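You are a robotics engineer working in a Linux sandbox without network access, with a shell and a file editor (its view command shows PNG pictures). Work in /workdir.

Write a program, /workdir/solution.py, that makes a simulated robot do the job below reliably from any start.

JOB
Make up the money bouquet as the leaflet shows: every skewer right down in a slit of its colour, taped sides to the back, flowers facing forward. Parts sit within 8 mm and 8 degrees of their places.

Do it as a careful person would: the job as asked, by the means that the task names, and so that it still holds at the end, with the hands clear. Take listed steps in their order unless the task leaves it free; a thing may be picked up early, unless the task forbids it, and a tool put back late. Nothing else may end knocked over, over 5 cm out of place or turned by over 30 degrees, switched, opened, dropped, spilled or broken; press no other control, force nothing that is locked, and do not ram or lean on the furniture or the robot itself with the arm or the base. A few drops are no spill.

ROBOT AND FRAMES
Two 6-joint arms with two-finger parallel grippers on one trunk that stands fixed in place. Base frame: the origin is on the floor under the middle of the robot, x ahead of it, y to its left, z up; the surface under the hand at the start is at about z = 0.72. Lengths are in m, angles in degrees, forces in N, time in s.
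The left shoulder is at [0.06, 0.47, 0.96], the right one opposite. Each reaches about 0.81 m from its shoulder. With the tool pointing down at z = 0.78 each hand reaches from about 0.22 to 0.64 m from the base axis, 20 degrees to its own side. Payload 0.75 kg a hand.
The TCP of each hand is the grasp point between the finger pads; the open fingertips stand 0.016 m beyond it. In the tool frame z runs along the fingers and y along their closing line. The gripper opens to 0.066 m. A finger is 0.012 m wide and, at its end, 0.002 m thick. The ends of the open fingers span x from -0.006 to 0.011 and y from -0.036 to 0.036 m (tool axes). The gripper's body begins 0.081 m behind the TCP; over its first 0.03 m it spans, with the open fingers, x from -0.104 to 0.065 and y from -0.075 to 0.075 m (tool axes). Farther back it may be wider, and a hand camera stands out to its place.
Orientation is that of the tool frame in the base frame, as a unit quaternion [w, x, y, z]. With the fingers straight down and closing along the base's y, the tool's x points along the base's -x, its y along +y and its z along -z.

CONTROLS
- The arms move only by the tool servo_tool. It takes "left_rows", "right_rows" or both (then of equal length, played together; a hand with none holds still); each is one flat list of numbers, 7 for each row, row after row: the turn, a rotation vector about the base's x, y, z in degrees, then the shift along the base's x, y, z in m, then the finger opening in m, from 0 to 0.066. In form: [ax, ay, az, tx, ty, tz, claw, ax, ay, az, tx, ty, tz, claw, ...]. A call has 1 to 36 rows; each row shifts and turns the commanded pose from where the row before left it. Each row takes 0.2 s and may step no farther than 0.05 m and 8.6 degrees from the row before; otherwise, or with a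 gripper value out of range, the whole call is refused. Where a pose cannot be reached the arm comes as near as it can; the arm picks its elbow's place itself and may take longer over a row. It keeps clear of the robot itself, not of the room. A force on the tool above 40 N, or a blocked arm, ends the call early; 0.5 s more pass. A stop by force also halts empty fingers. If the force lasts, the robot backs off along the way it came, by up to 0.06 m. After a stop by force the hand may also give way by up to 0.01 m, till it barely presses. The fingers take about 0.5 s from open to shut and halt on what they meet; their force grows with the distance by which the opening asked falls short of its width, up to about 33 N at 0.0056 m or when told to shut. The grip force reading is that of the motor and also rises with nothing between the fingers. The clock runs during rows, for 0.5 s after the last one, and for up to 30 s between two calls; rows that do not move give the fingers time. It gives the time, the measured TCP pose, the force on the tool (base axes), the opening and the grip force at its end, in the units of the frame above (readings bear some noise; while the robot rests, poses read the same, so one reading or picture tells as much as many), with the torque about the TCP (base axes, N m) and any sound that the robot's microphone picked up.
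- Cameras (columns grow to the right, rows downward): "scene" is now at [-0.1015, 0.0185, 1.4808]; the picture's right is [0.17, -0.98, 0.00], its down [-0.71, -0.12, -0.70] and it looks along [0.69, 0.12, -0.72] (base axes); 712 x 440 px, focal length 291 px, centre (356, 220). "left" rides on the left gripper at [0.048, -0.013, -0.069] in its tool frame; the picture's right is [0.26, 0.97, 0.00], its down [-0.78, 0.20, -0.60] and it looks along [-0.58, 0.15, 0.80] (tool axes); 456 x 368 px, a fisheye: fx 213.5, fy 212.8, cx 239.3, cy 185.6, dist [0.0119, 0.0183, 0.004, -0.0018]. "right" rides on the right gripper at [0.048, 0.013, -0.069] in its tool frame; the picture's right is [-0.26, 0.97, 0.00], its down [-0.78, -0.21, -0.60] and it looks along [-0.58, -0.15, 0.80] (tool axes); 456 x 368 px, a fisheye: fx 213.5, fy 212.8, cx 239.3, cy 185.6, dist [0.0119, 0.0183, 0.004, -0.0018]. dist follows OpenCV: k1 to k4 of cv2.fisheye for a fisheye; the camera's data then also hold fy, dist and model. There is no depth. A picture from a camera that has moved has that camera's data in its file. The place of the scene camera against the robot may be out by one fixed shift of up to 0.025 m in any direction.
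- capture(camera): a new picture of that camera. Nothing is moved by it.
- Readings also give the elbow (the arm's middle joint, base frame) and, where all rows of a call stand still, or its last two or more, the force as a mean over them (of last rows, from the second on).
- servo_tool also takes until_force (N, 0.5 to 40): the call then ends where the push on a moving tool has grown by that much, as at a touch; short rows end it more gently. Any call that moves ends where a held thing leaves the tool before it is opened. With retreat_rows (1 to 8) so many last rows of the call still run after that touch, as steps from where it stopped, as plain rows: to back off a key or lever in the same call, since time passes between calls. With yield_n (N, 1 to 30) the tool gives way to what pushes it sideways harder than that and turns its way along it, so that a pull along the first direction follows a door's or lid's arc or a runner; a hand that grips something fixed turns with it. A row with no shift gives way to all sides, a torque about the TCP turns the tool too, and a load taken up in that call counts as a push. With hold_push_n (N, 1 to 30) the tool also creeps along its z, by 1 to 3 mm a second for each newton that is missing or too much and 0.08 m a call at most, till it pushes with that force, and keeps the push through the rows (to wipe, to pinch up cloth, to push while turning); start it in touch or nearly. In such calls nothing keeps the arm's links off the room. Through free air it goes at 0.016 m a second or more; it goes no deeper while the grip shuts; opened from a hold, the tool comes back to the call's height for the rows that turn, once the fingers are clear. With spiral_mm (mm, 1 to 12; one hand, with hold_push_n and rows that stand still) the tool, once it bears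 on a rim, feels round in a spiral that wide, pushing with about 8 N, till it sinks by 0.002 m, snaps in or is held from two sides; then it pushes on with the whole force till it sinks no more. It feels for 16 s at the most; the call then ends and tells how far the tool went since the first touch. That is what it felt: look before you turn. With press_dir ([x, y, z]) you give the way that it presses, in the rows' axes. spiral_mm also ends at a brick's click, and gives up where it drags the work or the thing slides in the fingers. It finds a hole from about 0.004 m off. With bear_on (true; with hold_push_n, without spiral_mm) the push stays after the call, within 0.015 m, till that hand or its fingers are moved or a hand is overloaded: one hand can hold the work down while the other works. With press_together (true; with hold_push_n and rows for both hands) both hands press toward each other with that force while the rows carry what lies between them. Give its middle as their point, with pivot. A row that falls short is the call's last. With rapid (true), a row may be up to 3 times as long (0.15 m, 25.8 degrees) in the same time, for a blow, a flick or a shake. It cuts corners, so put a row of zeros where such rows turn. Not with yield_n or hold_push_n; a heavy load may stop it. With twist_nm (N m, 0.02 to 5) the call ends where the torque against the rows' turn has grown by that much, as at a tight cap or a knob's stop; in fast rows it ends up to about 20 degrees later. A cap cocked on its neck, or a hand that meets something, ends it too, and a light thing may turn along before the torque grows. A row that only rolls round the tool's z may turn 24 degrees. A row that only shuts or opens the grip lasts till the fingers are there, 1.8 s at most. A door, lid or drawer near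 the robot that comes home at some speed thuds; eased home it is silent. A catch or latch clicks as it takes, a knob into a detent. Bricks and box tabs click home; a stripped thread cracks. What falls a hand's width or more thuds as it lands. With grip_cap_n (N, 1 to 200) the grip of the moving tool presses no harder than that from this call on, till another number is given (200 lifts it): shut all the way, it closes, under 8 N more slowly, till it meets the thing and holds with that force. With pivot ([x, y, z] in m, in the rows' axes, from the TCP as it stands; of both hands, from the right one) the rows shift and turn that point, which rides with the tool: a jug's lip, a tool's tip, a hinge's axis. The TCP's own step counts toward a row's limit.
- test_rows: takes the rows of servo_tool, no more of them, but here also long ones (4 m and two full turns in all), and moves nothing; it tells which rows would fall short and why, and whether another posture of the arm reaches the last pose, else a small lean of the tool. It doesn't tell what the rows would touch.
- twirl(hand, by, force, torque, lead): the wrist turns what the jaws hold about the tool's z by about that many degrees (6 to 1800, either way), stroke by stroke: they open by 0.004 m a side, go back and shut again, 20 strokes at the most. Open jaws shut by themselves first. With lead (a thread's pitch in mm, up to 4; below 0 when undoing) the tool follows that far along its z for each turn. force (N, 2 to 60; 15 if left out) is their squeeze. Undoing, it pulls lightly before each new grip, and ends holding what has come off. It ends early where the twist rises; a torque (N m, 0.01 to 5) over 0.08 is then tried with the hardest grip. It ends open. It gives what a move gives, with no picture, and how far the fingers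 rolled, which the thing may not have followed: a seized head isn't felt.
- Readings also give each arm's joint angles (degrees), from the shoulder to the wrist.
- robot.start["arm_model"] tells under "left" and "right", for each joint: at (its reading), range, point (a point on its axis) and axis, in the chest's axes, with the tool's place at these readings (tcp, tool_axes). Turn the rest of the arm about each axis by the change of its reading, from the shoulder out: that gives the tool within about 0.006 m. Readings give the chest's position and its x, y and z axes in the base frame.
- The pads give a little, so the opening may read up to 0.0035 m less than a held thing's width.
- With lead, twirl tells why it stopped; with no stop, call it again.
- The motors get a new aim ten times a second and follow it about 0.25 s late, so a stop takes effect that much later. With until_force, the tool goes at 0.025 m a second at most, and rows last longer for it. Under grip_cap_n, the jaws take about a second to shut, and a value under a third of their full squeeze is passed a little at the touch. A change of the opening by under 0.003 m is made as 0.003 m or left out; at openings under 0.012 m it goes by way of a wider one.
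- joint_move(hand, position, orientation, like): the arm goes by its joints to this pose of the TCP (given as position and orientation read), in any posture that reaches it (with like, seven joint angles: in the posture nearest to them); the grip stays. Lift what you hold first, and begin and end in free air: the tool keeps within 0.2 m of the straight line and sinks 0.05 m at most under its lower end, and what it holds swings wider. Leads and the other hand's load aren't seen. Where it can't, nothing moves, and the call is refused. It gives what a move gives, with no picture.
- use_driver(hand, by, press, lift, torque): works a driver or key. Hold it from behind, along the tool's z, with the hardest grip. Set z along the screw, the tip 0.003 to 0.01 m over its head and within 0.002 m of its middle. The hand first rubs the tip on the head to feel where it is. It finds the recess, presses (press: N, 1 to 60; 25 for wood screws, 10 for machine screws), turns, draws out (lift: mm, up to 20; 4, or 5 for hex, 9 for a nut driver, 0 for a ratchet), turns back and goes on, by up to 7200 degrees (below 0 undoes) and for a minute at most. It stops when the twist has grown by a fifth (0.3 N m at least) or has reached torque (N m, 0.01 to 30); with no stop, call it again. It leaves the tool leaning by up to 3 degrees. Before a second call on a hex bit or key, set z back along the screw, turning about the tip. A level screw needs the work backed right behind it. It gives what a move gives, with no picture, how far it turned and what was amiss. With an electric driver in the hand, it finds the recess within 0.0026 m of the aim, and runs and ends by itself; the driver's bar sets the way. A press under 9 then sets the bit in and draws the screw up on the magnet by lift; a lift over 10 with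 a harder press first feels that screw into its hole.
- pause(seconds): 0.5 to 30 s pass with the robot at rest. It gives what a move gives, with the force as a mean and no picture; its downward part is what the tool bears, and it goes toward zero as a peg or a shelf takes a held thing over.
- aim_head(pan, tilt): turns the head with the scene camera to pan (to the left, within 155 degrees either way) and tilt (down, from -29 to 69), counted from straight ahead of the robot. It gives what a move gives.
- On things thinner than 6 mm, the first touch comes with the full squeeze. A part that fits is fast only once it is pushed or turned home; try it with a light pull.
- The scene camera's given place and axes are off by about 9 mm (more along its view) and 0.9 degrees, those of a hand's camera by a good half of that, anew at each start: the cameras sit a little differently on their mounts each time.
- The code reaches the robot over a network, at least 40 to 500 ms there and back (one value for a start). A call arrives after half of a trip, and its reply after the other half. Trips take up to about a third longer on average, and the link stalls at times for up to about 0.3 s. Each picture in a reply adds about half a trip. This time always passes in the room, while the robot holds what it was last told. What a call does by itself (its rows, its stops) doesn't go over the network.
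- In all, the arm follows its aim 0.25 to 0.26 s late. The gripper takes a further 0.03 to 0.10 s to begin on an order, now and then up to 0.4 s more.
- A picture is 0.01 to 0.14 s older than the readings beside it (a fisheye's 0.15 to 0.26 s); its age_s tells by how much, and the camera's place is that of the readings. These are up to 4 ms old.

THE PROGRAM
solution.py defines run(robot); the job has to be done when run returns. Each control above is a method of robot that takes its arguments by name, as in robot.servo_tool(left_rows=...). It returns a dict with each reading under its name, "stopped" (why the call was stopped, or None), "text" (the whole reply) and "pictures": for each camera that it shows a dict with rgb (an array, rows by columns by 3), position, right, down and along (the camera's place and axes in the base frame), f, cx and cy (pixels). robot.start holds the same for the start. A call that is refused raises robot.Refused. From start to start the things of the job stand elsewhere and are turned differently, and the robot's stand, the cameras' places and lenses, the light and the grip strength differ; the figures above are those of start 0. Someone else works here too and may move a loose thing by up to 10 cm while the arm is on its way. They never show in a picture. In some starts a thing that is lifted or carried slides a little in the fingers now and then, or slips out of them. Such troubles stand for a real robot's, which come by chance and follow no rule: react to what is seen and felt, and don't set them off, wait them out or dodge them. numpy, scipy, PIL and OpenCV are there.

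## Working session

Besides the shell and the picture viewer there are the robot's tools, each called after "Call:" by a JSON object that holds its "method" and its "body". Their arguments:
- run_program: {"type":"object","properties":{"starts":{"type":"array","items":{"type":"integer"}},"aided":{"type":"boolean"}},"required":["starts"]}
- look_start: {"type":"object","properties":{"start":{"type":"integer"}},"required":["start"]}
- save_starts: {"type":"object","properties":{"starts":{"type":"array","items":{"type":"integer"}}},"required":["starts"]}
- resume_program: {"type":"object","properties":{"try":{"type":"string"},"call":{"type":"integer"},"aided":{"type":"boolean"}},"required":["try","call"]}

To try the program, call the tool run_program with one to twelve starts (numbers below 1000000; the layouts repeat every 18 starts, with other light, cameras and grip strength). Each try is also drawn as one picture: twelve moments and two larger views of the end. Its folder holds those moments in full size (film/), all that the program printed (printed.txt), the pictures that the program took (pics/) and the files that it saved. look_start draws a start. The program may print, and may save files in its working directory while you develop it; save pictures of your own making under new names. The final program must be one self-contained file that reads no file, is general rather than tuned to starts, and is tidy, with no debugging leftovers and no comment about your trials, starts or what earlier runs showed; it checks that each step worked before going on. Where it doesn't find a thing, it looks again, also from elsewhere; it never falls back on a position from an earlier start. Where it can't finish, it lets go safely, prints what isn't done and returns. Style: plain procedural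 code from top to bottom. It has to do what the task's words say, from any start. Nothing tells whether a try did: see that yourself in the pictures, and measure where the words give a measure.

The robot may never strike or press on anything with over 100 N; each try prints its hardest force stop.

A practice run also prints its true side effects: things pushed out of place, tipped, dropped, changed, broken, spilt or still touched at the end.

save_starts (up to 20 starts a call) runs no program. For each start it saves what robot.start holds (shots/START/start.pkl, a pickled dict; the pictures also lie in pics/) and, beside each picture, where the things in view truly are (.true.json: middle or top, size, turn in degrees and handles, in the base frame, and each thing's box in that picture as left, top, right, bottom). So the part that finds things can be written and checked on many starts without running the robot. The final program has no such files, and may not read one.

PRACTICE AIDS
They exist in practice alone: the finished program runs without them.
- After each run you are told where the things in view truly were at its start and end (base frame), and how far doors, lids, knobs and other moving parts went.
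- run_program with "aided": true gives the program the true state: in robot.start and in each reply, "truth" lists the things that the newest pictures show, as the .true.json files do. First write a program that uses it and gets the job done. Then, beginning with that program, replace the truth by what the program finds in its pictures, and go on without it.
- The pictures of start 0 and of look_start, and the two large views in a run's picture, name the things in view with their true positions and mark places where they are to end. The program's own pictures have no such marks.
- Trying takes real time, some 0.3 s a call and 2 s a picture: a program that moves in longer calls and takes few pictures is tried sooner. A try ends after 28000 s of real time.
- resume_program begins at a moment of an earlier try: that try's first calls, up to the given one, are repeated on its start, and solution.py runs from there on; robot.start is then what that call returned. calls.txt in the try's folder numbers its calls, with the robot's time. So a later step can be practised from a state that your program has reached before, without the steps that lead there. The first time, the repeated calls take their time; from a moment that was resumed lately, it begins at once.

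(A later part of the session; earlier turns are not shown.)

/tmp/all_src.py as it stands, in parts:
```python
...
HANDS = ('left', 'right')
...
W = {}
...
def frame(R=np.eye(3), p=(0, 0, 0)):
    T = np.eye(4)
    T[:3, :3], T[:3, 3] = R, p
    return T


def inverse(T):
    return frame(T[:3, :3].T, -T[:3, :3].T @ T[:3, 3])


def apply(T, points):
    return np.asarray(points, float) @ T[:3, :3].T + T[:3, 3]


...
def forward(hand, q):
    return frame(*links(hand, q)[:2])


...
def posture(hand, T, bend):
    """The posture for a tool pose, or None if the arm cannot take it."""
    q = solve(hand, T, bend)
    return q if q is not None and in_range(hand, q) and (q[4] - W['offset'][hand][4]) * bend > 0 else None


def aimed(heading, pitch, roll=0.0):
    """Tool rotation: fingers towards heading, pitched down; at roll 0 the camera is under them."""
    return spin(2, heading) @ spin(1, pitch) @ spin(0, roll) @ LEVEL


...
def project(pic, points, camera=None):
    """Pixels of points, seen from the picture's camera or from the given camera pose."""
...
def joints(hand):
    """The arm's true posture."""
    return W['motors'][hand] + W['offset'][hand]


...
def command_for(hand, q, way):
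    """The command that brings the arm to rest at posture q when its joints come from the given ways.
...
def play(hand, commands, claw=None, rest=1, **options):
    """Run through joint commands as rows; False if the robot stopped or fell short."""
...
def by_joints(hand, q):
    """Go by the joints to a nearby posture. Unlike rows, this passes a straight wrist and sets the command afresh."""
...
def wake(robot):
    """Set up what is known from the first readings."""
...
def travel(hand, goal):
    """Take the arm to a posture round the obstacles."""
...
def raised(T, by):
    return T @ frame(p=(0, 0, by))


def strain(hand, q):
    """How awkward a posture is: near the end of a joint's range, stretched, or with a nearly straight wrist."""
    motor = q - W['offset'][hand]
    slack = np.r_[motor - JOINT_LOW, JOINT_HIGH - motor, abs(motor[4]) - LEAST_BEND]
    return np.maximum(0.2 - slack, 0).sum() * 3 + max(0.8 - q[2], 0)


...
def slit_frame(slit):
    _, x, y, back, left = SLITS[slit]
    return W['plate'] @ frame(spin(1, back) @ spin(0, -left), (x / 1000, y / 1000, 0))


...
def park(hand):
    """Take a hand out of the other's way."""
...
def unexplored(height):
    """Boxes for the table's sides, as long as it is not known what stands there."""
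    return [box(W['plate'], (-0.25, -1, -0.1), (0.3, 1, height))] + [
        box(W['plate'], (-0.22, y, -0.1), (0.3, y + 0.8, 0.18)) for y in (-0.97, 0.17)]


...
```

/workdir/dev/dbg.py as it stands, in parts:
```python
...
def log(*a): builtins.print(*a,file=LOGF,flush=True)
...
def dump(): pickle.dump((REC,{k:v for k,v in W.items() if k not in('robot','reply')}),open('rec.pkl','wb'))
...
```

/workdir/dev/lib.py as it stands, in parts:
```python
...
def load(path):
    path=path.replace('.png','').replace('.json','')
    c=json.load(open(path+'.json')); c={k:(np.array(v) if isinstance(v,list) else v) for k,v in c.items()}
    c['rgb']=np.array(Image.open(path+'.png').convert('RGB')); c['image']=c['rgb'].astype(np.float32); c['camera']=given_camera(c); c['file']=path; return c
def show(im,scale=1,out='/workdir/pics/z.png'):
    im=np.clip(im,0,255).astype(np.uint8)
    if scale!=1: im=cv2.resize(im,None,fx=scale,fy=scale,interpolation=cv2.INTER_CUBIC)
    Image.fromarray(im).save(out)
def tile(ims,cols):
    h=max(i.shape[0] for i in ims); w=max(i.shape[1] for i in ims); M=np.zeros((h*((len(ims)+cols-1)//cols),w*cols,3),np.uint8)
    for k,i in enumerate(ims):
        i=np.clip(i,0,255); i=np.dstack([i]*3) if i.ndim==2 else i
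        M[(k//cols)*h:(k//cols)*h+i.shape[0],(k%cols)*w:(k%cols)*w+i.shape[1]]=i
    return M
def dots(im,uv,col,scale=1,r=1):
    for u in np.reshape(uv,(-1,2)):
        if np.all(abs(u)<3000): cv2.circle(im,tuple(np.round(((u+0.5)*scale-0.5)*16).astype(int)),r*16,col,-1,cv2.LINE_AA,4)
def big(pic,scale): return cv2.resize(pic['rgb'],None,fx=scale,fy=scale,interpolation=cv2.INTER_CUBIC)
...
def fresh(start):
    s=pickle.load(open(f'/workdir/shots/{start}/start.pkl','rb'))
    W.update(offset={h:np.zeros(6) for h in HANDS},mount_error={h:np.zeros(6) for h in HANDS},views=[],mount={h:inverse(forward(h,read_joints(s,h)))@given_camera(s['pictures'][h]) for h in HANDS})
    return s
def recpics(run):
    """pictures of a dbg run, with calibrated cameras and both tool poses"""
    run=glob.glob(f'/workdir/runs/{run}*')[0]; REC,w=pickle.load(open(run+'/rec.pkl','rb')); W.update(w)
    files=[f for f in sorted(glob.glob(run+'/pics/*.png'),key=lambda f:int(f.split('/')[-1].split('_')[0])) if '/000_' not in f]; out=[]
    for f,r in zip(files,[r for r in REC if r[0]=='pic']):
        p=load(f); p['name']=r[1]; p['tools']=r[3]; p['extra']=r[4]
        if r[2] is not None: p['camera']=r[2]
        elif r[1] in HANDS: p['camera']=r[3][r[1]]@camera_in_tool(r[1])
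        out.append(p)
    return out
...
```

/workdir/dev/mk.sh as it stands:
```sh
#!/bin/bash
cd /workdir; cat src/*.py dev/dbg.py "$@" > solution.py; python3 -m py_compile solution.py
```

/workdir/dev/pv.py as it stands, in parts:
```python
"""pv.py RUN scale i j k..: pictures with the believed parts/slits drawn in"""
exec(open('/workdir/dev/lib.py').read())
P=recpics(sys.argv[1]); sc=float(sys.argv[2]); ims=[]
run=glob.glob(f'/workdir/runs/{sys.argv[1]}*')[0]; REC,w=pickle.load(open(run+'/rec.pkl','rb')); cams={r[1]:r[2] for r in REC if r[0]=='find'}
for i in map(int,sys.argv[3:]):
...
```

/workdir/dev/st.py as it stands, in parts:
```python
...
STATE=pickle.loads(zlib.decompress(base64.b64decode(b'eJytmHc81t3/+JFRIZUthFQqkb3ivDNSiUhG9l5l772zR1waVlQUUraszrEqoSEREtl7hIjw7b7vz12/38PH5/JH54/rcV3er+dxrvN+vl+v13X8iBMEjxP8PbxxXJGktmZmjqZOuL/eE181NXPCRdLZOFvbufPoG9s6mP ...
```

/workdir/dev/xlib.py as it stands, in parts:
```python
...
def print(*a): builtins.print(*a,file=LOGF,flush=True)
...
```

View /workdir/pics/z.png

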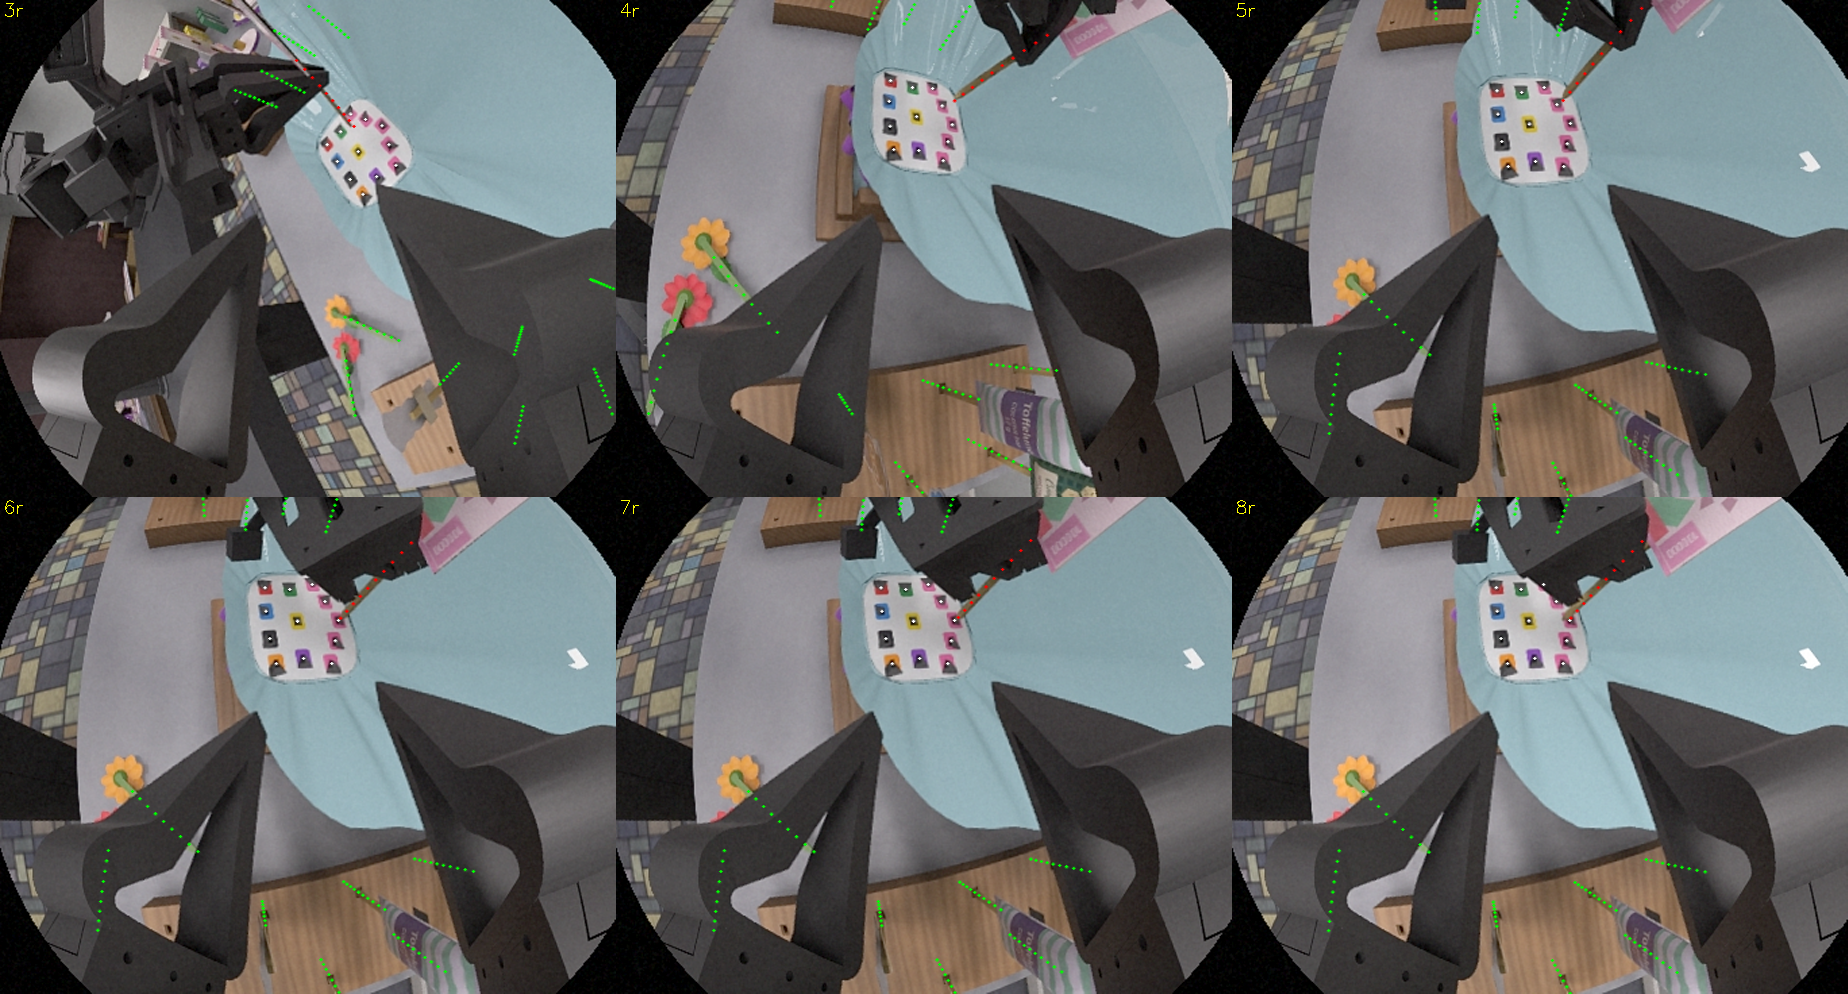

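```bash
cd /workdir && cat > dev/zoom.py <<'EOF'
"""zoom.py RUN slit half i j k..: crops round a slit"""
exec(open('/workdir/dev/lib.py').read())
P=recpics(sys.argv[1]); slit=int(sys.argv[2]); half=int(sys.argv[3]); ims=[]; sc=300//(2*half)
run=glob.glob(f'/workdir/runs/{sys.argv[1]}*')[0]; REC,w=pickle.load(open(run+'/rec.pkl','rb')); cams={r[1]:r[2] for r in REC if r[0]=='find'}
for i in map(int,sys.argv[4:]):
    p=P[i]; p['camera']=cams.get(i,p['camera']); e=p['extra']; W['plate']=e['plate']; S=slit_frame(slit); c=project(p,apply(S,(0,0,0.008))).round().astype(int)
    im=big(p,sc); im=np.ascontiguousarray((255*(im/255)**0.75).astype(np.uint8)); dots(im,project(p,S[:3,3]),(255,255,255),sc)
    for q in e['parts'] or []:
        if q['hand']: dots(im,project(p,apply(p['tools'][q['hand']]@q['hold'],[(0,0,s) for s in np.arange(0,0.05,0.01)])),(255,0,0),sc)
    im=np.pad(im,((half*sc,)*2,(half*sc,)*2,(0,0)))[c[1]*sc:(c[1]+2*half)*sc,c[0]*sc:(c[0]+2*half)*sc].copy()
    cv2.putText(im,'%d %s'%(i,np.round(apply(inverse(S),p['camera'][:3,3])*1000).astype(int)),(3,16),0,0.5,(255,255,0)); ims.append(im)
show(tile(ims,min(len(ims),6)))
EOF
python3 dev/zoom.py 019 0 25 6 7 8 9 10 11 12; cat > dev/mv.py <<'EOF'
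"""mv.py RUN firstpic lastpic: moves between pictures"""
exec(open('/workdir/dev/lib.py').read()); np.set_printoptions(precision=1)
run=glob.glob(f'/workdir/runs/{sys.argv[1]}*')[0]; REC,w=pickle.load(open(run+'/rec.pkl','rb')); n=-1
for m in REC:
    if m[0]=='pic':
        n+=1
        if int(sys.argv[2])<=n<=int(sys.argv[3]): print('pic',n,m[1])
    if m[0]=='move' and int(sys.argv[2])<=n<=int(sys.argv[3]):
        _,h,b,goal,cmd,mot,way,off,F,M,ok=m; T=forward(h,goal); A=forward(h,mot+off)
        print(h[0],ok,T[:3,3]*1000,'err',(A[:3,3]-T[:3,3])*1000,np.degrees(mot+off-goal),'cmd-q',np.degrees(cmd-mot),'F',F)
EOF
python3 dev/mv.py 019 5 9
```

```text
pic 5 right
l True [539.2  18.5 885.3] err [-0.2 -0.9  0.9] [ 0.1 -0.1  0.1 -0.3 -0.1  0.1] cmd-q [-0.3 -0.1 -1.4 -0.1 -0.2 -0.2] F [-2.5, 4.0, 2.0]
l True [537.2  18.5 877.5] err [ 1.3  1.1 -3. ] [-0.2  0.2  0.   0.2 -0.3 -0.1] cmd-q [ 0.3 -0.4 -0.3 -0.5  0.  -0. ] F [1.4, -1.2, 0.6]
l True [537.2  18.5 877.5] err [-0.  -0.2 -0.7] [ 0.1  0.2 -0.3 -0.1  0.3 -0. ] cmd-q [ 0.2 -0.6 -0.  -0.4 -0.3 -0. ] F [0.3, -1.0, 1.1]
pic 6 right
l True [536.4  18.  876.4] err [0.9 0.2 0. ] [-0.1  0.  -0.1  0.  -0.1 -0.3] cmd-q [ 0.3 -0.5 -0.1 -0.4 -0.   0.3] F [1.1, -0.3, 0.4]
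l True [536.4  18.  876.4] err [-0.1  0.5 -3.5] [-0.1  0.3  0.   0.2 -0.1 -0.1] cmd-q [ 0.3 -0.8 -0.1 -0.6  0.1  0.3] F [-1.7, 3.6, 1.3]
l True [536.4  18.  876.4] err [-0.9 -1.4  0.7] [ 0.2  0.2 -0.6  0.   0.6  0. ] cmd-q [ 0.1 -0.9  0.4 -0.5 -0.6  0.2] F [0.4, -0.6, 1.7]
l True [536.4  18.  876.4] err [ 0.1 -1.6  2.6] [ 0.1  0.1 -0.8  0.3  0.5 -0.5] cmd-q [ 0.1 -0.9  1.  -0.8 -0.8  0.7] F [0.6, 0.8, 1.6]
pic 7 right
l True [531.4  17.6 858.2] err [ 8.   0.  13.5] [-0.4 -0.6 -0.6 -1.3 -0.4  0.2] cmd-q [ 0.6 -0.3  1.3  0.6 -0.2  0.4] F [3.9, -3.0, 10.1]
l True [537.7  17.6 883.5] err [-0.7  0.2  2.5] [ 0.  -0.7  1.  -0.5 -0.6  0.6] cmd-q [-0.2 -2.3 -1.3  0.2  0.5 -0.4] F [-0.1, -1.9, -1.6]
l True [535.8  17.6 875.7] err [-0.3  1.8 -2.6] [-0.1 -0.   0.5  0.1 -0.1  0. ] cmd-q [ 0.2 -0.4 -0.5 -0.4 -0.   0.1] F [0.9, -0.8, 0.6]
l True [535.8  17.6 875.7] err [ 1.   0.6 -1.1] [-0.1  0.2 -0.3  0.2  0.1 -0.2] cmd-q [ 0.3 -0.6 -0.2 -0.6 -0.1  0.3] F [0.3, -1.3, 1.4]
l True [535.8  17.6 875.7] err [-0.1 -1.1  0.1] [ 0.1  0.3 -0.5 -0.1  0.4  0. ] cmd-q [ 0.1 -0.8  0.3 -0.4 -0.5  0.2] F [0.0, -1.1, 1.1]
l True [535.8  17.6 875.7] err [-1.7 -1.   0.6] [ 0.2 -0.2  0.3 -0.3 -0.   0.3] cmd-q [-0.  -0.5 -0.3 -0.1 -0.3 -0.1] F [-0.7, 1.8, 1.5]
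pic 8 right
l True [537.6  17.5 876.2] err [ 1.  -0.1 -0.5] [-0.1  0.2 -0.3  0.2 -0.  -0.3] cmd-q [ 0.2 -0.8  0.2 -0.5 -0.3  0.3] F [0.0, -0.6, 0.2]
l True [537.6  17.5 876.2] err [0.4 1.4 0.4] [-0.2 -0.3  0.3  0.2 -0.2  0.1] cmd-q [ 0.3 -0.5 -0.2 -0.7 -0.1  0.2] F [0.2, -0.9, 1.4]
l True [537.6  17.5 876.2] err [0.1 0.4 0.9] [-0.  -0.2  0.4 -0.4 -0.2  0.2] cmd-q [ 0.3 -0.4 -0.4 -0.2  0.1  0. ] F [0.8, -0.4, 1.9]
pic 9 right
l True [534.   18.1 859.9] err [ 4.4 -0.7 10.9] [-0.2 -0.5 -0.6 -0.6  0.1 -0.6] cmd-q [ 0.4  0.   0.4  0.2 -0.1  0.7] F [1.7, 1.0, 8.1]
l True [540.3  18.1 885.1] err [-1.3 -1.8  3.3] [ 0.3 -0.  -0.5 -0.   0.6  0.1] cmd-q [-0.3 -2.5 -0.8  0.1 -0.1 -0.4] F [0.5, -1.2, -3.2]
l True [538.4  18.1 877.4] err [ 0.1  0.9 -2.3] [-0.1  0.1  0.2 -0.  -0.1  0.1] cmd-q [ 0.1 -0.6 -0.1 -0.3 -0.3 -0.1] F [0.0, -1.1, 1.5]
l True [538.4  18.1 877.4] err [-0.  -0.1  0.4] [-0.  -0.1 -0.   0.1 -0.  -0.1] cmd-q [ 0.1 -0.5 -0.1 -0.4 -0.3  0. ] F [0.1, -0.7, 1.2]
```

View /workdir/pics/z.png

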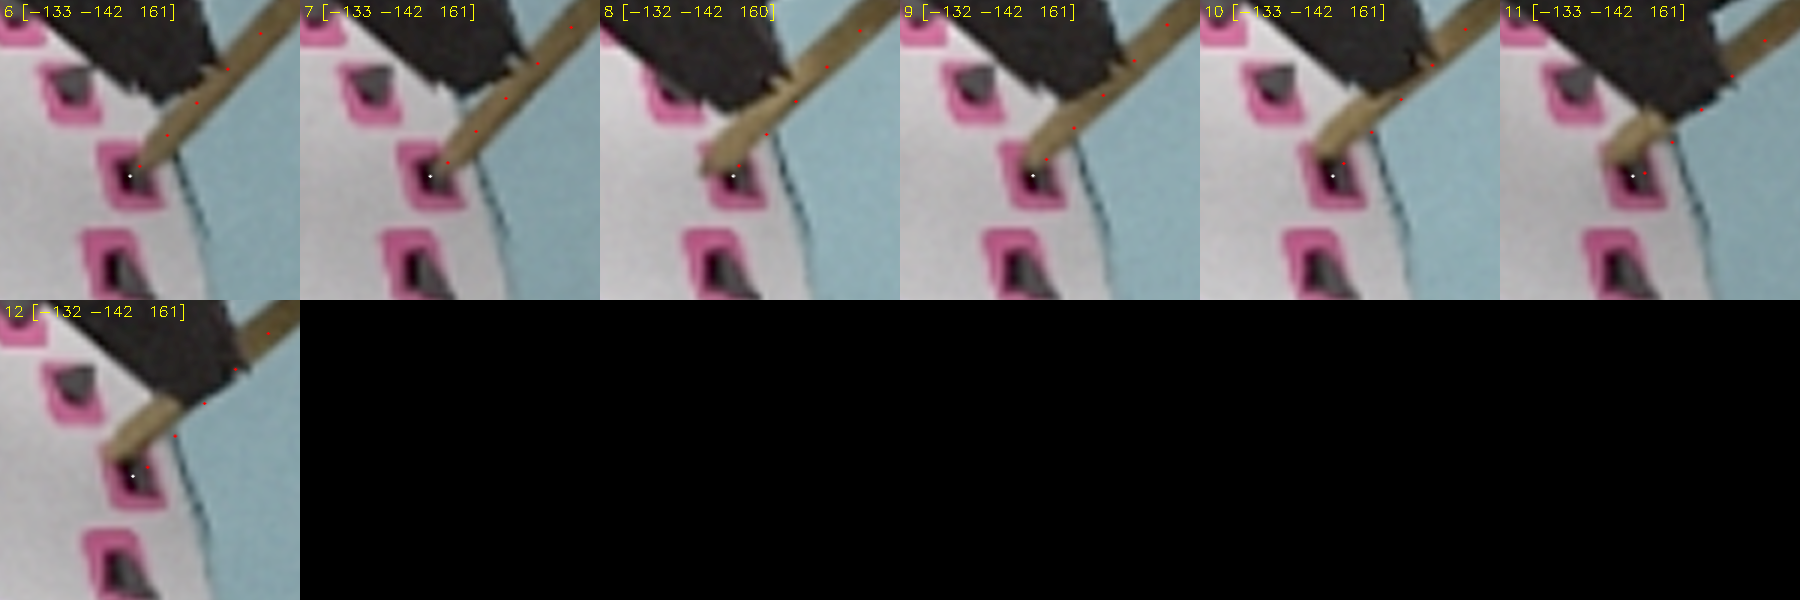

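```bash
cd /workdir && cat > dev/x9.py <<'EOF'
def experiment(robot):
    wake(robot); W['verbose']=0; W.update(STATE); P=W['plate']; W['racks']=unexplored(-0.01); h='left'
    for k in HANDS: by_joints(k,joints(k))
    park('right')
    T=raised(slit_frame(0),0.04)@frame(aimed(0,30,0),(0,0,0.072)); q0=min((q for q in (posture(h,T,b) for b in (1,-1)) if q is not None),key=lambda q:strain(h,q))
    travel(h,q0); W['trim'][h]=np.zeros(6); c0=command_for(h,q0,0); log(np.degrees(q0)); D=[]
    def go(cs,tag,rest=1):
        play(h,[c0+np.radians(c) for c in cs],rest=rest); D.append((tag,np.array(cs[-1])*np.ones(6),np.degrees(joints(h)-q0),W['reply']['time'],W['reply'][h+'_force']))
    s=np.array([1,1,-1,1,1,1.])
    go([-1.5*s,-1.5*s],'start')
    for x in list(np.arange(-1.35,1.51,0.15))+list(np.arange(1.35,-1.51,-0.15)): go([x*s],'ramp')
    for a,n in ((1.2,1),(1.2,4),(2.5,1),(2.5,3),(2.5,8),(4,4),(4,12)):
        for g in (0,0.2,-0.1,0.1):
            go([(g-a)*s]*3+[(g-a+a*(k+1)/n)*s for k in range(n)],'run %.1f %d'%(a,n))
    for g in (0,0.2,-0.1,0.1,0.5,-0.4):
        go([(g+a*sg)*s for a,sg in zip((1.6,1.3,1.1,0.9,0.75,0.6,0.45,0.3,0),(1,-1)*5) for _ in range(2)],'dither2')
    for g in (0,0.2,-0.1,0.1,0.5,-0.4):
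        go([(g+a*sg)*s for a,sg in zip((2.4,2.1,1.8,1.6,1.4,1.2,1.0,0.8,0.6,0.4,0),(1,-1)*6)],'dither1')
    pickle.dump(D,open('D.pkl','wb'))
EOF
dev/mk.sh dev/st.py dev/x9.py
```

```text
(no output)
```

Call:
{"method": "run_program", "body": {"starts": [0], "aided": true}}

```text
start 0: the program ran to its end; ended at 106 s after 66 calls; force stops 0; side effects: none; picture: runs/020_start0/film.png
truly, at the start (base frame, m): banknote on a skewer middle [0.342, 0.255, 0.849], turned -90.0 degrees; banknote on a skewer middle [0.402, 0.3, 0.849], turned -90.0 degrees; banknote on a skewer middle [0.462, 0.255, 0.849], turned -90.0 degrees; banknote on a skewer middle [0.522, 0.3, 0.849], turned -90.0 degrees; banknote on a skewer middle [0.582, 0.255, 0.849], turned -90.0 degrees; yellow wafers on a skewer middle [0.577, -0.205, 0.82], turned -90.0 degrees; green crackers on a skewer middle [0.538, -0.28, 0.809], turned -90.0 degrees; purple sweet on a skewer middle [0.497, -0.205, 0.818], turned -90.0 degrees; blue greeting on a skewer middle [0.464, -0.28, 0.792], turned -90.0 degrees; black owl on a skewer middle [0.424, -0.205, 0.798], turned -90.0 degrees; red silk daisy middle [0.286, -0.156, 0.728], turned 157.0 degrees; orange silk daisy middle [0.34, -0.103, 0.728], turned -139.0 degrees; wrapped foot with marked slits middle [0.535, 0.02, 0.868], turned -90.0 degrees; pink thank-you topper middle [0.426, 0.456, 0.78], turned -90.0 degrees; purple sweet carton middle [0.32, 0.46, 0.755], turned -90.0 degrees; purple sweet carton middle [0.32, 0.53, 0.755], turned -90.0 degrees
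truly, at the end (base frame, m): banknote on a skewer middle [0.342, 0.255, 0.849], turned -90.0 degrees; banknote on a skewer middle [0.402, 0.3, 0.849], turned -90.0 degrees; banknote on a skewer middle [0.462, 0.255, 0.849], turned -90.0 degrees; banknote on a skewer middle [0.522, 0.3, 0.849], turned -90.0 degrees; banknote on a skewer middle [0.582, 0.255, 0.849], turned -90.0 degrees; yellow wafers on a skewer middle [0.577, -0.205, 0.82], turned -90.0 degrees; green crackers on a skewer middle [0.538, -0.28, 0.809], turned -90.0 degrees; purple sweet on a skewer middle [0.497, -0.205, 0.818], turned -90.0 degrees; blue greeting on a skewer middle [0.464, -0.28, 0.792], turned -90.0 degrees; black owl on a skewer middle [0.424, -0.205, 0.798], turned -90.0 degrees; red silk daisy middle [0.286, -0.156, 0.728], turned 157.0 degrees; orange silk daisy middle [0.34, -0.103, 0.728], turned -139.0 degrees; wrapped foot with marked slits middle [0.535, 0.02, 0.868], turned -90.0 degrees; bouquet leaflet middle [0.786, 0.02, 1.069], turned -90.0 degrees
```

```bash
cd /workdir && cat runs/020_start0/log.txt; python3 - <<'EOF'
import pickle,numpy as np
np.set_printoptions(precision=2,suppress=True,linewidth=200,floatmode='fixed',sign=' ')
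D=pickle.load(open('/workdir/runs/020_start0/D.pkl','rb')); s=np.array([1,1,-1,1,1,1.])
for tag,c,q,t,F in D: print(tag,'%.2f'%c[0],q*s if tag=='ramp' else (q-c)*s)
EOF
```

```text
[ 52.4  51.8  47.6 -42.8  56.7  68.8]
REFUSED servo_tool row 1 steps farther than a row can; nothing moved
Traceback (most recent call last):
  File "solution.py", line 1403, in run
    try: experiment(Spy(robot))
         ~~~~~~~~~~^^^^^^^^^^^^
  File "solution.py", line 1464, in experiment
    go([(g-a)*s]*3+[(g-a+a*(k+1)/n)*s for k in range(n)],'run %.1f %d'%(a,n))
    ~~^^^^^^^^^^^^^^^^^^^^^^^^^^^^^^^^^^^^^^^^^^^^^^^^^^^^^^^^^^^^^^^^^^^^^^^
  File "solution.py", line 1458, in go
    play(h,[c0+np.radians(c) for c in cs],rest=rest); D.append((tag,np.array(cs[-1])*np.ones(6),np.degrees(joints(h)-q0),W['reply']['time'],W['reply'][h+'_force']))
    ~~~~^^^^^^^^^^^^^^^^^^^^^^^^^^^^^^^^^^^^^^^^^^^^
  File "solution.py", line 256, in play
    reply = W['robot'].servo_tool(**{hand + '_rows': flat}, **options)
  File "solution.py", line 1397, in f
    r=s.call(k,a); LAST['calls']=LAST.get('calls',0)+1
  File "solution.py", line 1393, in call
    try: return getattr(s.r,k)(**a)
                ~~~~~~~~~~~~~~^^^^^
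Refused: row 1 steps farther than a row can; nothing moved
Traceback (most recent call last):
  File "<stdin>", line 3, in <module>
FileNotFoundError: [Errno 2] No such file or directory: '/workdir/runs/020_start0/D.pkl'
```

```bash
cd /workdir && sed -i 's/,(4,4),(4,12)):/):/' dev/x9.py && dev/mk.sh dev/st.py dev/x9.py
```

```text
(no output)
```

Call:
{"method": "run_program", "body": {"starts": [0], "aided": true}}

```text
start 0: the program ran to its end; ended at 134 s after 72 calls; force stops 0; side effects: none; picture: runs/021_start0/film.png
truly, at the start (base frame, m): banknote on a skewer middle [0.342, 0.255, 0.849], turned -90.0 degrees; banknote on a skewer middle [0.402, 0.3, 0.849], turned -90.0 degrees; banknote on a skewer middle [0.462, 0.255, 0.849], turned -90.0 degrees; banknote on a skewer middle [0.522, 0.3, 0.849], turned -90.0 degrees; banknote on a skewer middle [0.582, 0.255, 0.849], turned -90.0 degrees; yellow wafers on a skewer middle [0.577, -0.205, 0.82], turned -90.0 degrees; green crackers on a skewer middle [0.538, -0.28, 0.809], turned -90.0 degrees; purple sweet on a skewer middle [0.497, -0.205, 0.818], turned -90.0 degrees; blue greeting on a skewer middle [0.464, -0.28, 0.792], turned -90.0 degrees; black owl on a skewer middle [0.424, -0.205, 0.798], turned -90.0 degrees; red silk daisy middle [0.286, -0.156, 0.728], turned 157.0 degrees; orange silk daisy middle [0.34, -0.103, 0.728], turned -139.0 degrees; wrapped foot with marked slits middle [0.535, 0.02, 0.868], turned -90.0 degrees; pink thank-you topper middle [0.426, 0.456, 0.78], turned -90.0 degrees; purple sweet carton middle [0.32, 0.46, 0.755], turned -90.0 degrees; purple sweet carton middle [0.32, 0.53, 0.755], turned -90.0 degrees
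truly, at the end (base frame, m): banknote on a skewer middle [0.342, 0.255, 0.849], turned -90.0 degrees; banknote on a skewer middle [0.402, 0.3, 0.849], turned -90.0 degrees; banknote on a skewer middle [0.462, 0.255, 0.849], turned -90.0 degrees; banknote on a skewer middle [0.522, 0.3, 0.849], turned -90.0 degrees; banknote on a skewer middle [0.582, 0.255, 0.849], turned -90.0 degrees; yellow wafers on a skewer middle [0.577, -0.205, 0.82], turned -90.0 degrees; green crackers on a skewer middle [0.538, -0.28, 0.809], turned -90.0 degrees; purple sweet on a skewer middle [0.497, -0.205, 0.818], turned -90.0 degrees; blue greeting on a skewer middle [0.464, -0.28, 0.792], turned -90.0 degrees; black owl on a skewer middle [0.424, -0.205, 0.798], turned -90.0 degrees; red silk daisy middle [0.286, -0.156, 0.728], turned 157.0 degrees; orange silk daisy middle [0.34, -0.103, 0.728], turned -139.0 degrees; wrapped foot with marked slits middle [0.535, 0.02, 0.868], turned -90.0 degrees; bouquet leaflet middle [0.786, 0.02, 1.069], turned -90.0 degrees
```

```bash
cd /workdir && tail -3 runs/021_start0/log.txt; python3 - <<'EOF'
import pickle,numpy as np
np.set_printoptions(precision=2,suppress=True,linewidth=200,floatmode='fixed',sign=' ')
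D=pickle.load(open('/workdir/runs/021_start0/D.pkl','rb')); s=np.array([1,1,-1,1,1,1.])
for tag,c,q,t,F in D: print(tag,'%.2f'%c[0],q*s if tag=='ramp' else (q-c)*s)
EOF
```

```text
Refused: row 2 steps farther than a row can; nothing moved
Traceback (most recent call last):
  File "<stdin>", line 3, in <module>
FileNotFoundError: [Errno 2] No such file or directory: '/workdir/runs/021_start0/D.pkl'
```

```bash
cd /workdir && sed -i 's/play(h,\[c0+np.radians(c) for c in cs\],rest=rest);/play(h,divide(h,[W["command"][h]]+[c0+np.radians(c) for c in cs],0.044)[1:],rest=rest); pickle.dump(D,open("D.pkl","wb"));/; s/(2.4,2.1,1.8,1.6,1.4,1.2,1.0,0.8,0.6,0.4,0),(1,-1)\*6/(1.6,1.5,1.4,1.3,1.2,1.1,1.0,0.8,0.6,0.4,0),(1,-1)*6/' dev/x9.py && dev/mk.sh dev/st.py dev/x9.py
```

```text
(no output)
```

Call:
{"method": "run_program", "body": {"starts": [0], "aided": true}}

```text
start 0: the program ran to its end; ended at 153 s after 77 calls; force stops 0; side effects: none; picture: runs/022_start0/film.png
truly, at the start (base frame, m): banknote on a skewer middle [0.342, 0.255, 0.849], turned -90.0 degrees; banknote on a skewer middle [0.402, 0.3, 0.849], turned -90.0 degrees; banknote on a skewer middle [0.462, 0.255, 0.849], turned -90.0 degrees; banknote on a skewer middle [0.522, 0.3, 0.849], turned -90.0 degrees; banknote on a skewer middle [0.582, 0.255, 0.849], turned -90.0 degrees; yellow wafers on a skewer middle [0.577, -0.205, 0.82], turned -90.0 degrees; green crackers on a skewer middle [0.538, -0.28, 0.809], turned -90.0 degrees; purple sweet on a skewer middle [0.497, -0.205, 0.818], turned -90.0 degrees; blue greeting on a skewer middle [0.464, -0.28, 0.792], turned -90.0 degrees; black owl on a skewer middle [0.424, -0.205, 0.798], turned -90.0 degrees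; red silk daisy middle [0.286, -0.156, 0.728], turned 157.0 degrees; orange silk daisy middle [0.34, -0.103, 0.728], turned -139.0 degrees; wrapped foot with marked slits middle [0.535, 0.02, 0.868], turned -90.0 degrees; pink thank-you topper middle [0.426, 0.456, 0.78], turned -90.0 degrees; purple sweet carton middle [0.32, 0.46, 0.755], turned -90.0 degrees; purple sweet carton middle [0.32, 0.53, 0.755], turned -90.0 degrees
truly, at the end (base frame, m): banknote on a skewer middle [0.342, 0.255, 0.849], turned -90.0 degrees; banknote on a skewer middle [0.402, 0.3, 0.849], turned -90.0 degrees; banknote on a skewer middle [0.462, 0.255, 0.849], turned -90.0 degrees; banknote on a skewer middle [0.522, 0.3, 0.849], turned -90.0 degrees; banknote on a skewer middle [0.582, 0.255, 0.849], turned -90.0 degrees; yellow wafers on a skewer middle [0.577, -0.205, 0.82], turned -90.0 degrees; green crackers on a skewer middle [0.538, -0.28, 0.809], turned -90.0 degrees; purple sweet on a skewer middle [0.497, -0.205, 0.818], turned -90.0 degrees; blue greeting on a skewer middle [0.464, -0.28, 0.792], turned -90.0 degrees; black owl on a skewer middle [0.424, -0.205, 0.798], turned -90.0 degrees; red silk daisy middle [0.286, -0.156, 0.728], turned 157.0 degrees; orange silk daisy middle [0.34, -0.103, 0.728], turned -139.0 degrees; wrapped foot with marked slits middle [0.535, 0.02, 0.868], turned -90.0 degrees; bouquet leaflet middle [0.786, 0.02, 1.069], turned -90.0 degrees
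```

```bash
cd /workdir && tail -3 runs/022_start0/log.txt; python3 - <<'EOF'
import pickle,numpy as np
np.set_printoptions(precision=2,suppress=True,linewidth=200,floatmode='fixed',sign=' ')
D=pickle.load(open('/workdir/runs/022_start0/D.pkl','rb')); s=np.array([1,1,-1,1,1,1.])
for tag,c,q,t,F in D: print(tag,'%.2f'%c[0],np.round(100*(q*s if tag=='ramp' else (q-c)*s)).astype(int))
EOF
```

```text
[ 52.4  51.8  47.6 -42.8  56.7  68.8]
start -1.50 [ -9 165 196 100  92 -92]
ramp -1.35 [-156  -13  -31  -70  -97 -192]
ramp -1.20 [-135   -9  -30  -80  -99 -172]
ramp -1.05 [-121  -10  -42  -91  -96 -132]
ramp -0.90 [-108  -11    0  -51  -28 -152]
ramp -0.75 [ -89  -10   -1  -41  -28 -122]
ramp -0.60 [-77 -11  -2 -40 -27 -92]
ramp -0.45 [-57 -11  20 -41  -8 -82]
ramp -0.30 [-43 -13  60  30  22 -72]
ramp -0.15 [-31 -12  60  28  22 -72]
ramp -0.00 [-15 -12  60  30  21 -52]
ramp 0.15 [ -4 -11  89  70  52 -52]
ramp 0.30 [ 25 -12  89  70  52 -32]
ramp 0.45 [ 27 -10  89  70  52  -2]
ramp 0.60 [ 47 -11  90  80  71  48]
ramp 0.75 [ 64 -10  73  79  67  78]
ramp 0.90 [ 85 -11  71  79  80  98]
ramp 1.05 [  85   24  129  150  120   68]
ramp 1.20 [ 106   40  128  150  122   78]
ramp 1.35 [ 116   60  149  150  151   98]
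ramp 1.50 [ 134   72  151  150  149  128]
ramp 1.35 [ 135   85  157  150  151  128]
ramp 1.20 [ 135   81  150  160  150   98]
ramp 1.05 [ 123   84  159  160  150   78]
ramp 0.90 [  93   84  106  100   93  128]
ramp 0.75 [  91   84   89   89   80  128]
ramp 0.60 [ 67  83  69  91  50  88]
ramp 0.45 [ 67  84  59  71  39  68]
ramp 0.30 [ 44  82  56  70  33  38]
ramp 0.15 [34 83 56 70 33 -2]
ramp 0.00 [22 81 37 70 33 -2]
ramp -0.15 [ 5 80 29 30 22 -2]
ramp -0.30 [ -9  80  27  29  24 -22]
ramp -0.45 [-18  81  29  -1   1 -62]
ramp -0.60 [-47  48   0  -1 -19 -82]
ramp -0.75 [-60  13 -50 -51 -60 -62]
ramp -0.90 [-75  10 -48 -51 -61 -72]
ramp -1.05 [ -92  -22  -88  -80 -100 -102]
ramp -1.20 [-107  -22  -88  -71 -100 -142]
ramp -1.35 [-112  -46 -131 -109 -150 -102]
ramp -1.50 [-137  -60 -149 -111 -160 -112]
run 1.2 1 0.00 [  7 -60 -91 -30 -18  -2]
run 1.2 1 0.20 [  7 -81 -80   0 -29  18]
run 1.2 1 -0.10 [ -7 -48 -94 -20 -56   8]
run 1.2 1 0.10 [-13 -68   1  20  18 -52]
run 1.2 4 0.00 [-28 -55 -34  10  -7 -32]
run 1.2 4 0.20 [-17 -76  27  40  12 -42]
run 1.2 4 -0.10 [-24 -48 -22  10  -8  -2]
run 1.2 4 0.10 [-29 -66  26  30  23 -42]
run 2.5 1 0.00 [  7 -47  88  51  70 -92]
run 2.5 1 0.20 [ 36 -66  50  40  49 -22]
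run 2.5 1 -0.10 [  34   20  209   70  122 -102]
run 2.5 1 0.10 [ 27 -16 128  41  50 -62]
run 2.5 3 0.00 [ 13 -44  77  30  71 -22]
run 2.5 3 0.20 [  6 -53  62  29  40 -42]
run 2.5 3 -0.10 [ -3 -66   7  21   2 -32]
run 2.5 3 0.10 [-26 -41  68  20  33 -62]
run 2.5 8 0.00 [ -15 -105  -52  -10  -49   -2]
run 2.5 8 0.20 [-11 -33 109  40  62 -72]
run 2.5 8 -0.10 [-18 -89 -33 -10 -16 -22]
run 2.5 8 0.10 [-17 -89 -31 -10   2  -2]
dither2 0.00 [-24  19 -31 -10 -28  28]
dither2 0.20 [ -22  -90 -108    0  -32    8]
dither2 -0.10 [-33  71 -10  20 -20  -2]
dither2 0.10 [-31  22  18  31   1  -2]
dither2 0.50 [-32 -21   3  40   8 -52]
dither2 -0.40 [ -5 -26  36  11  13  -2]
dither1 0.00 [-12  14 -44  11  -7   8]
dither1 0.20 [ 12  -6 -22 -10  11  38]
dither1 -0.10 [ 5 -9  8 20  2 -2]
dither1 0.10 [ 17  19 -20 -10  11  48]
dither1 0.50 [-6 29 12 19 -1 -2]
dither1 -0.40 [ -5  25 -63 -10  -9  58]
```

```bash
cd /workdir && cat > /tmp/a.py <<'EOF'
exec(open('/workdir/dev/lib.py').read())
D=pickle.load(open('/workdir/runs/022_start0/D.pkl','rb')); q0=np.radians([ 52.4,51.8,47.6,-42.8,56.7,68.8]); fresh(0); W['plate']=frame(p=(0.4885,0.0192,0.8016)); S=slit_frame(0)
tip=apply(inverse(frame(aimed(0,30,0),(0,0,0.072))),(0,0,0)); G={}
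for tag,c,q,t,F in D:
    e=(apply(forward('left',q0+np.radians(q)),tip)-apply(forward('left',q0+np.radians(c)),tip))@S[:3,:3]*1000; G.setdefault(tag,[]).append(e)
np.set_printoptions(precision=1)
for k,v in G.items():
    v=np.array(v); print(k,v.mean(0),v.std(0))
print(np.array(G['ramp']).T)
J=np.array([(apply(forward('left',q0+np.radians(np.eye(6)[i])),tip)-apply(forward('left',q0),tip))@S[:3,:3]*1000 for i in range(6)]); print(J)
EOF
python3 /tmp/a.py
```

```text
start [ 2.2 -0.8 -8. ] [0. 0. 0.]
ramp [-0.2 -0.7 -1. ] [1.4 1.1 7.6]
run 1.2 1 [-1.2  0.8  3.1] [0.8 0.7 2.8]
run 1.2 4 [0.3 1.1 6.8] [0.6 1.1 2.6]
run 2.5 1 [-3.2 -4.1  8.9] [1.  1.5 0.3]
run 2.5 3 [-1.  -1.1  8.5] [1.4 1.1 0.7]
run 2.5 8 [-0.1  0.3  9. ] [0.1 1.  0.6]
dither2 [ 1.4  1.9 -0.4] [1.3 1.3 4.6]
dither1 [-0.3  0.5 -3. ] [0.8 1.3 2.5]
[[  2.7   2.7   2.9   2.    1.6   1.8   1.6   0.3   0.7   0.7   0.2  -0.8   0.4  -0.3  -0.5  -0.9  -0.7  -0.8   0.    0.1  -1.   -2.7  -3.   -0.4  -1.3  -0.8  -1.5  -1.   -1.5  -2.1  -1.1  -1.3
   -0.9  -0.5  -0.3  -0.4  -0.1  -0.5  -0.8  -0.3]
 [  1.    0.5   1.    2.    1.3   1.4   1.   -0.5  -0.   -0.3  -0.3  -1.6  -0.7  -0.9  -0.9  -0.9  -0.5  -0.6   0.5   0.1  -1.2  -2.4  -2.8  -1.4  -2.3  -1.7  -2.6  -1.9  -2.   -1.7  -1.2  -1.
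   -1.6  -0.7  -0.7  -0.9  -0.7  -0.6  -2.1  -1.3]
 [ -8.   -7.   -6.4  -3.9  -3.1  -2.    0.4   2.7   3.8   4.9   6.8   7.8   9.    9.7   9.6  10.5  10.    9.1   9.3   9.2   6.7   4.9   4.    1.5  -0.7  -2.8  -4.4  -5.3  -6.6  -8.9  -9.5 -10.7
  -11.1 -10.1  -9.1  -9.8  -9.  -10.4 -10.6 -11.1]]
[[ -7.7  -8.2  -1.9]
 [  1.4   1.7 -11.2]
 [ -1.1   3.6  -7. ]
 [ -2.4  -1.8  -2.3]
 [ -1.1   3.8  -1.1]
 [  0.   -1.1   0. ]]
```

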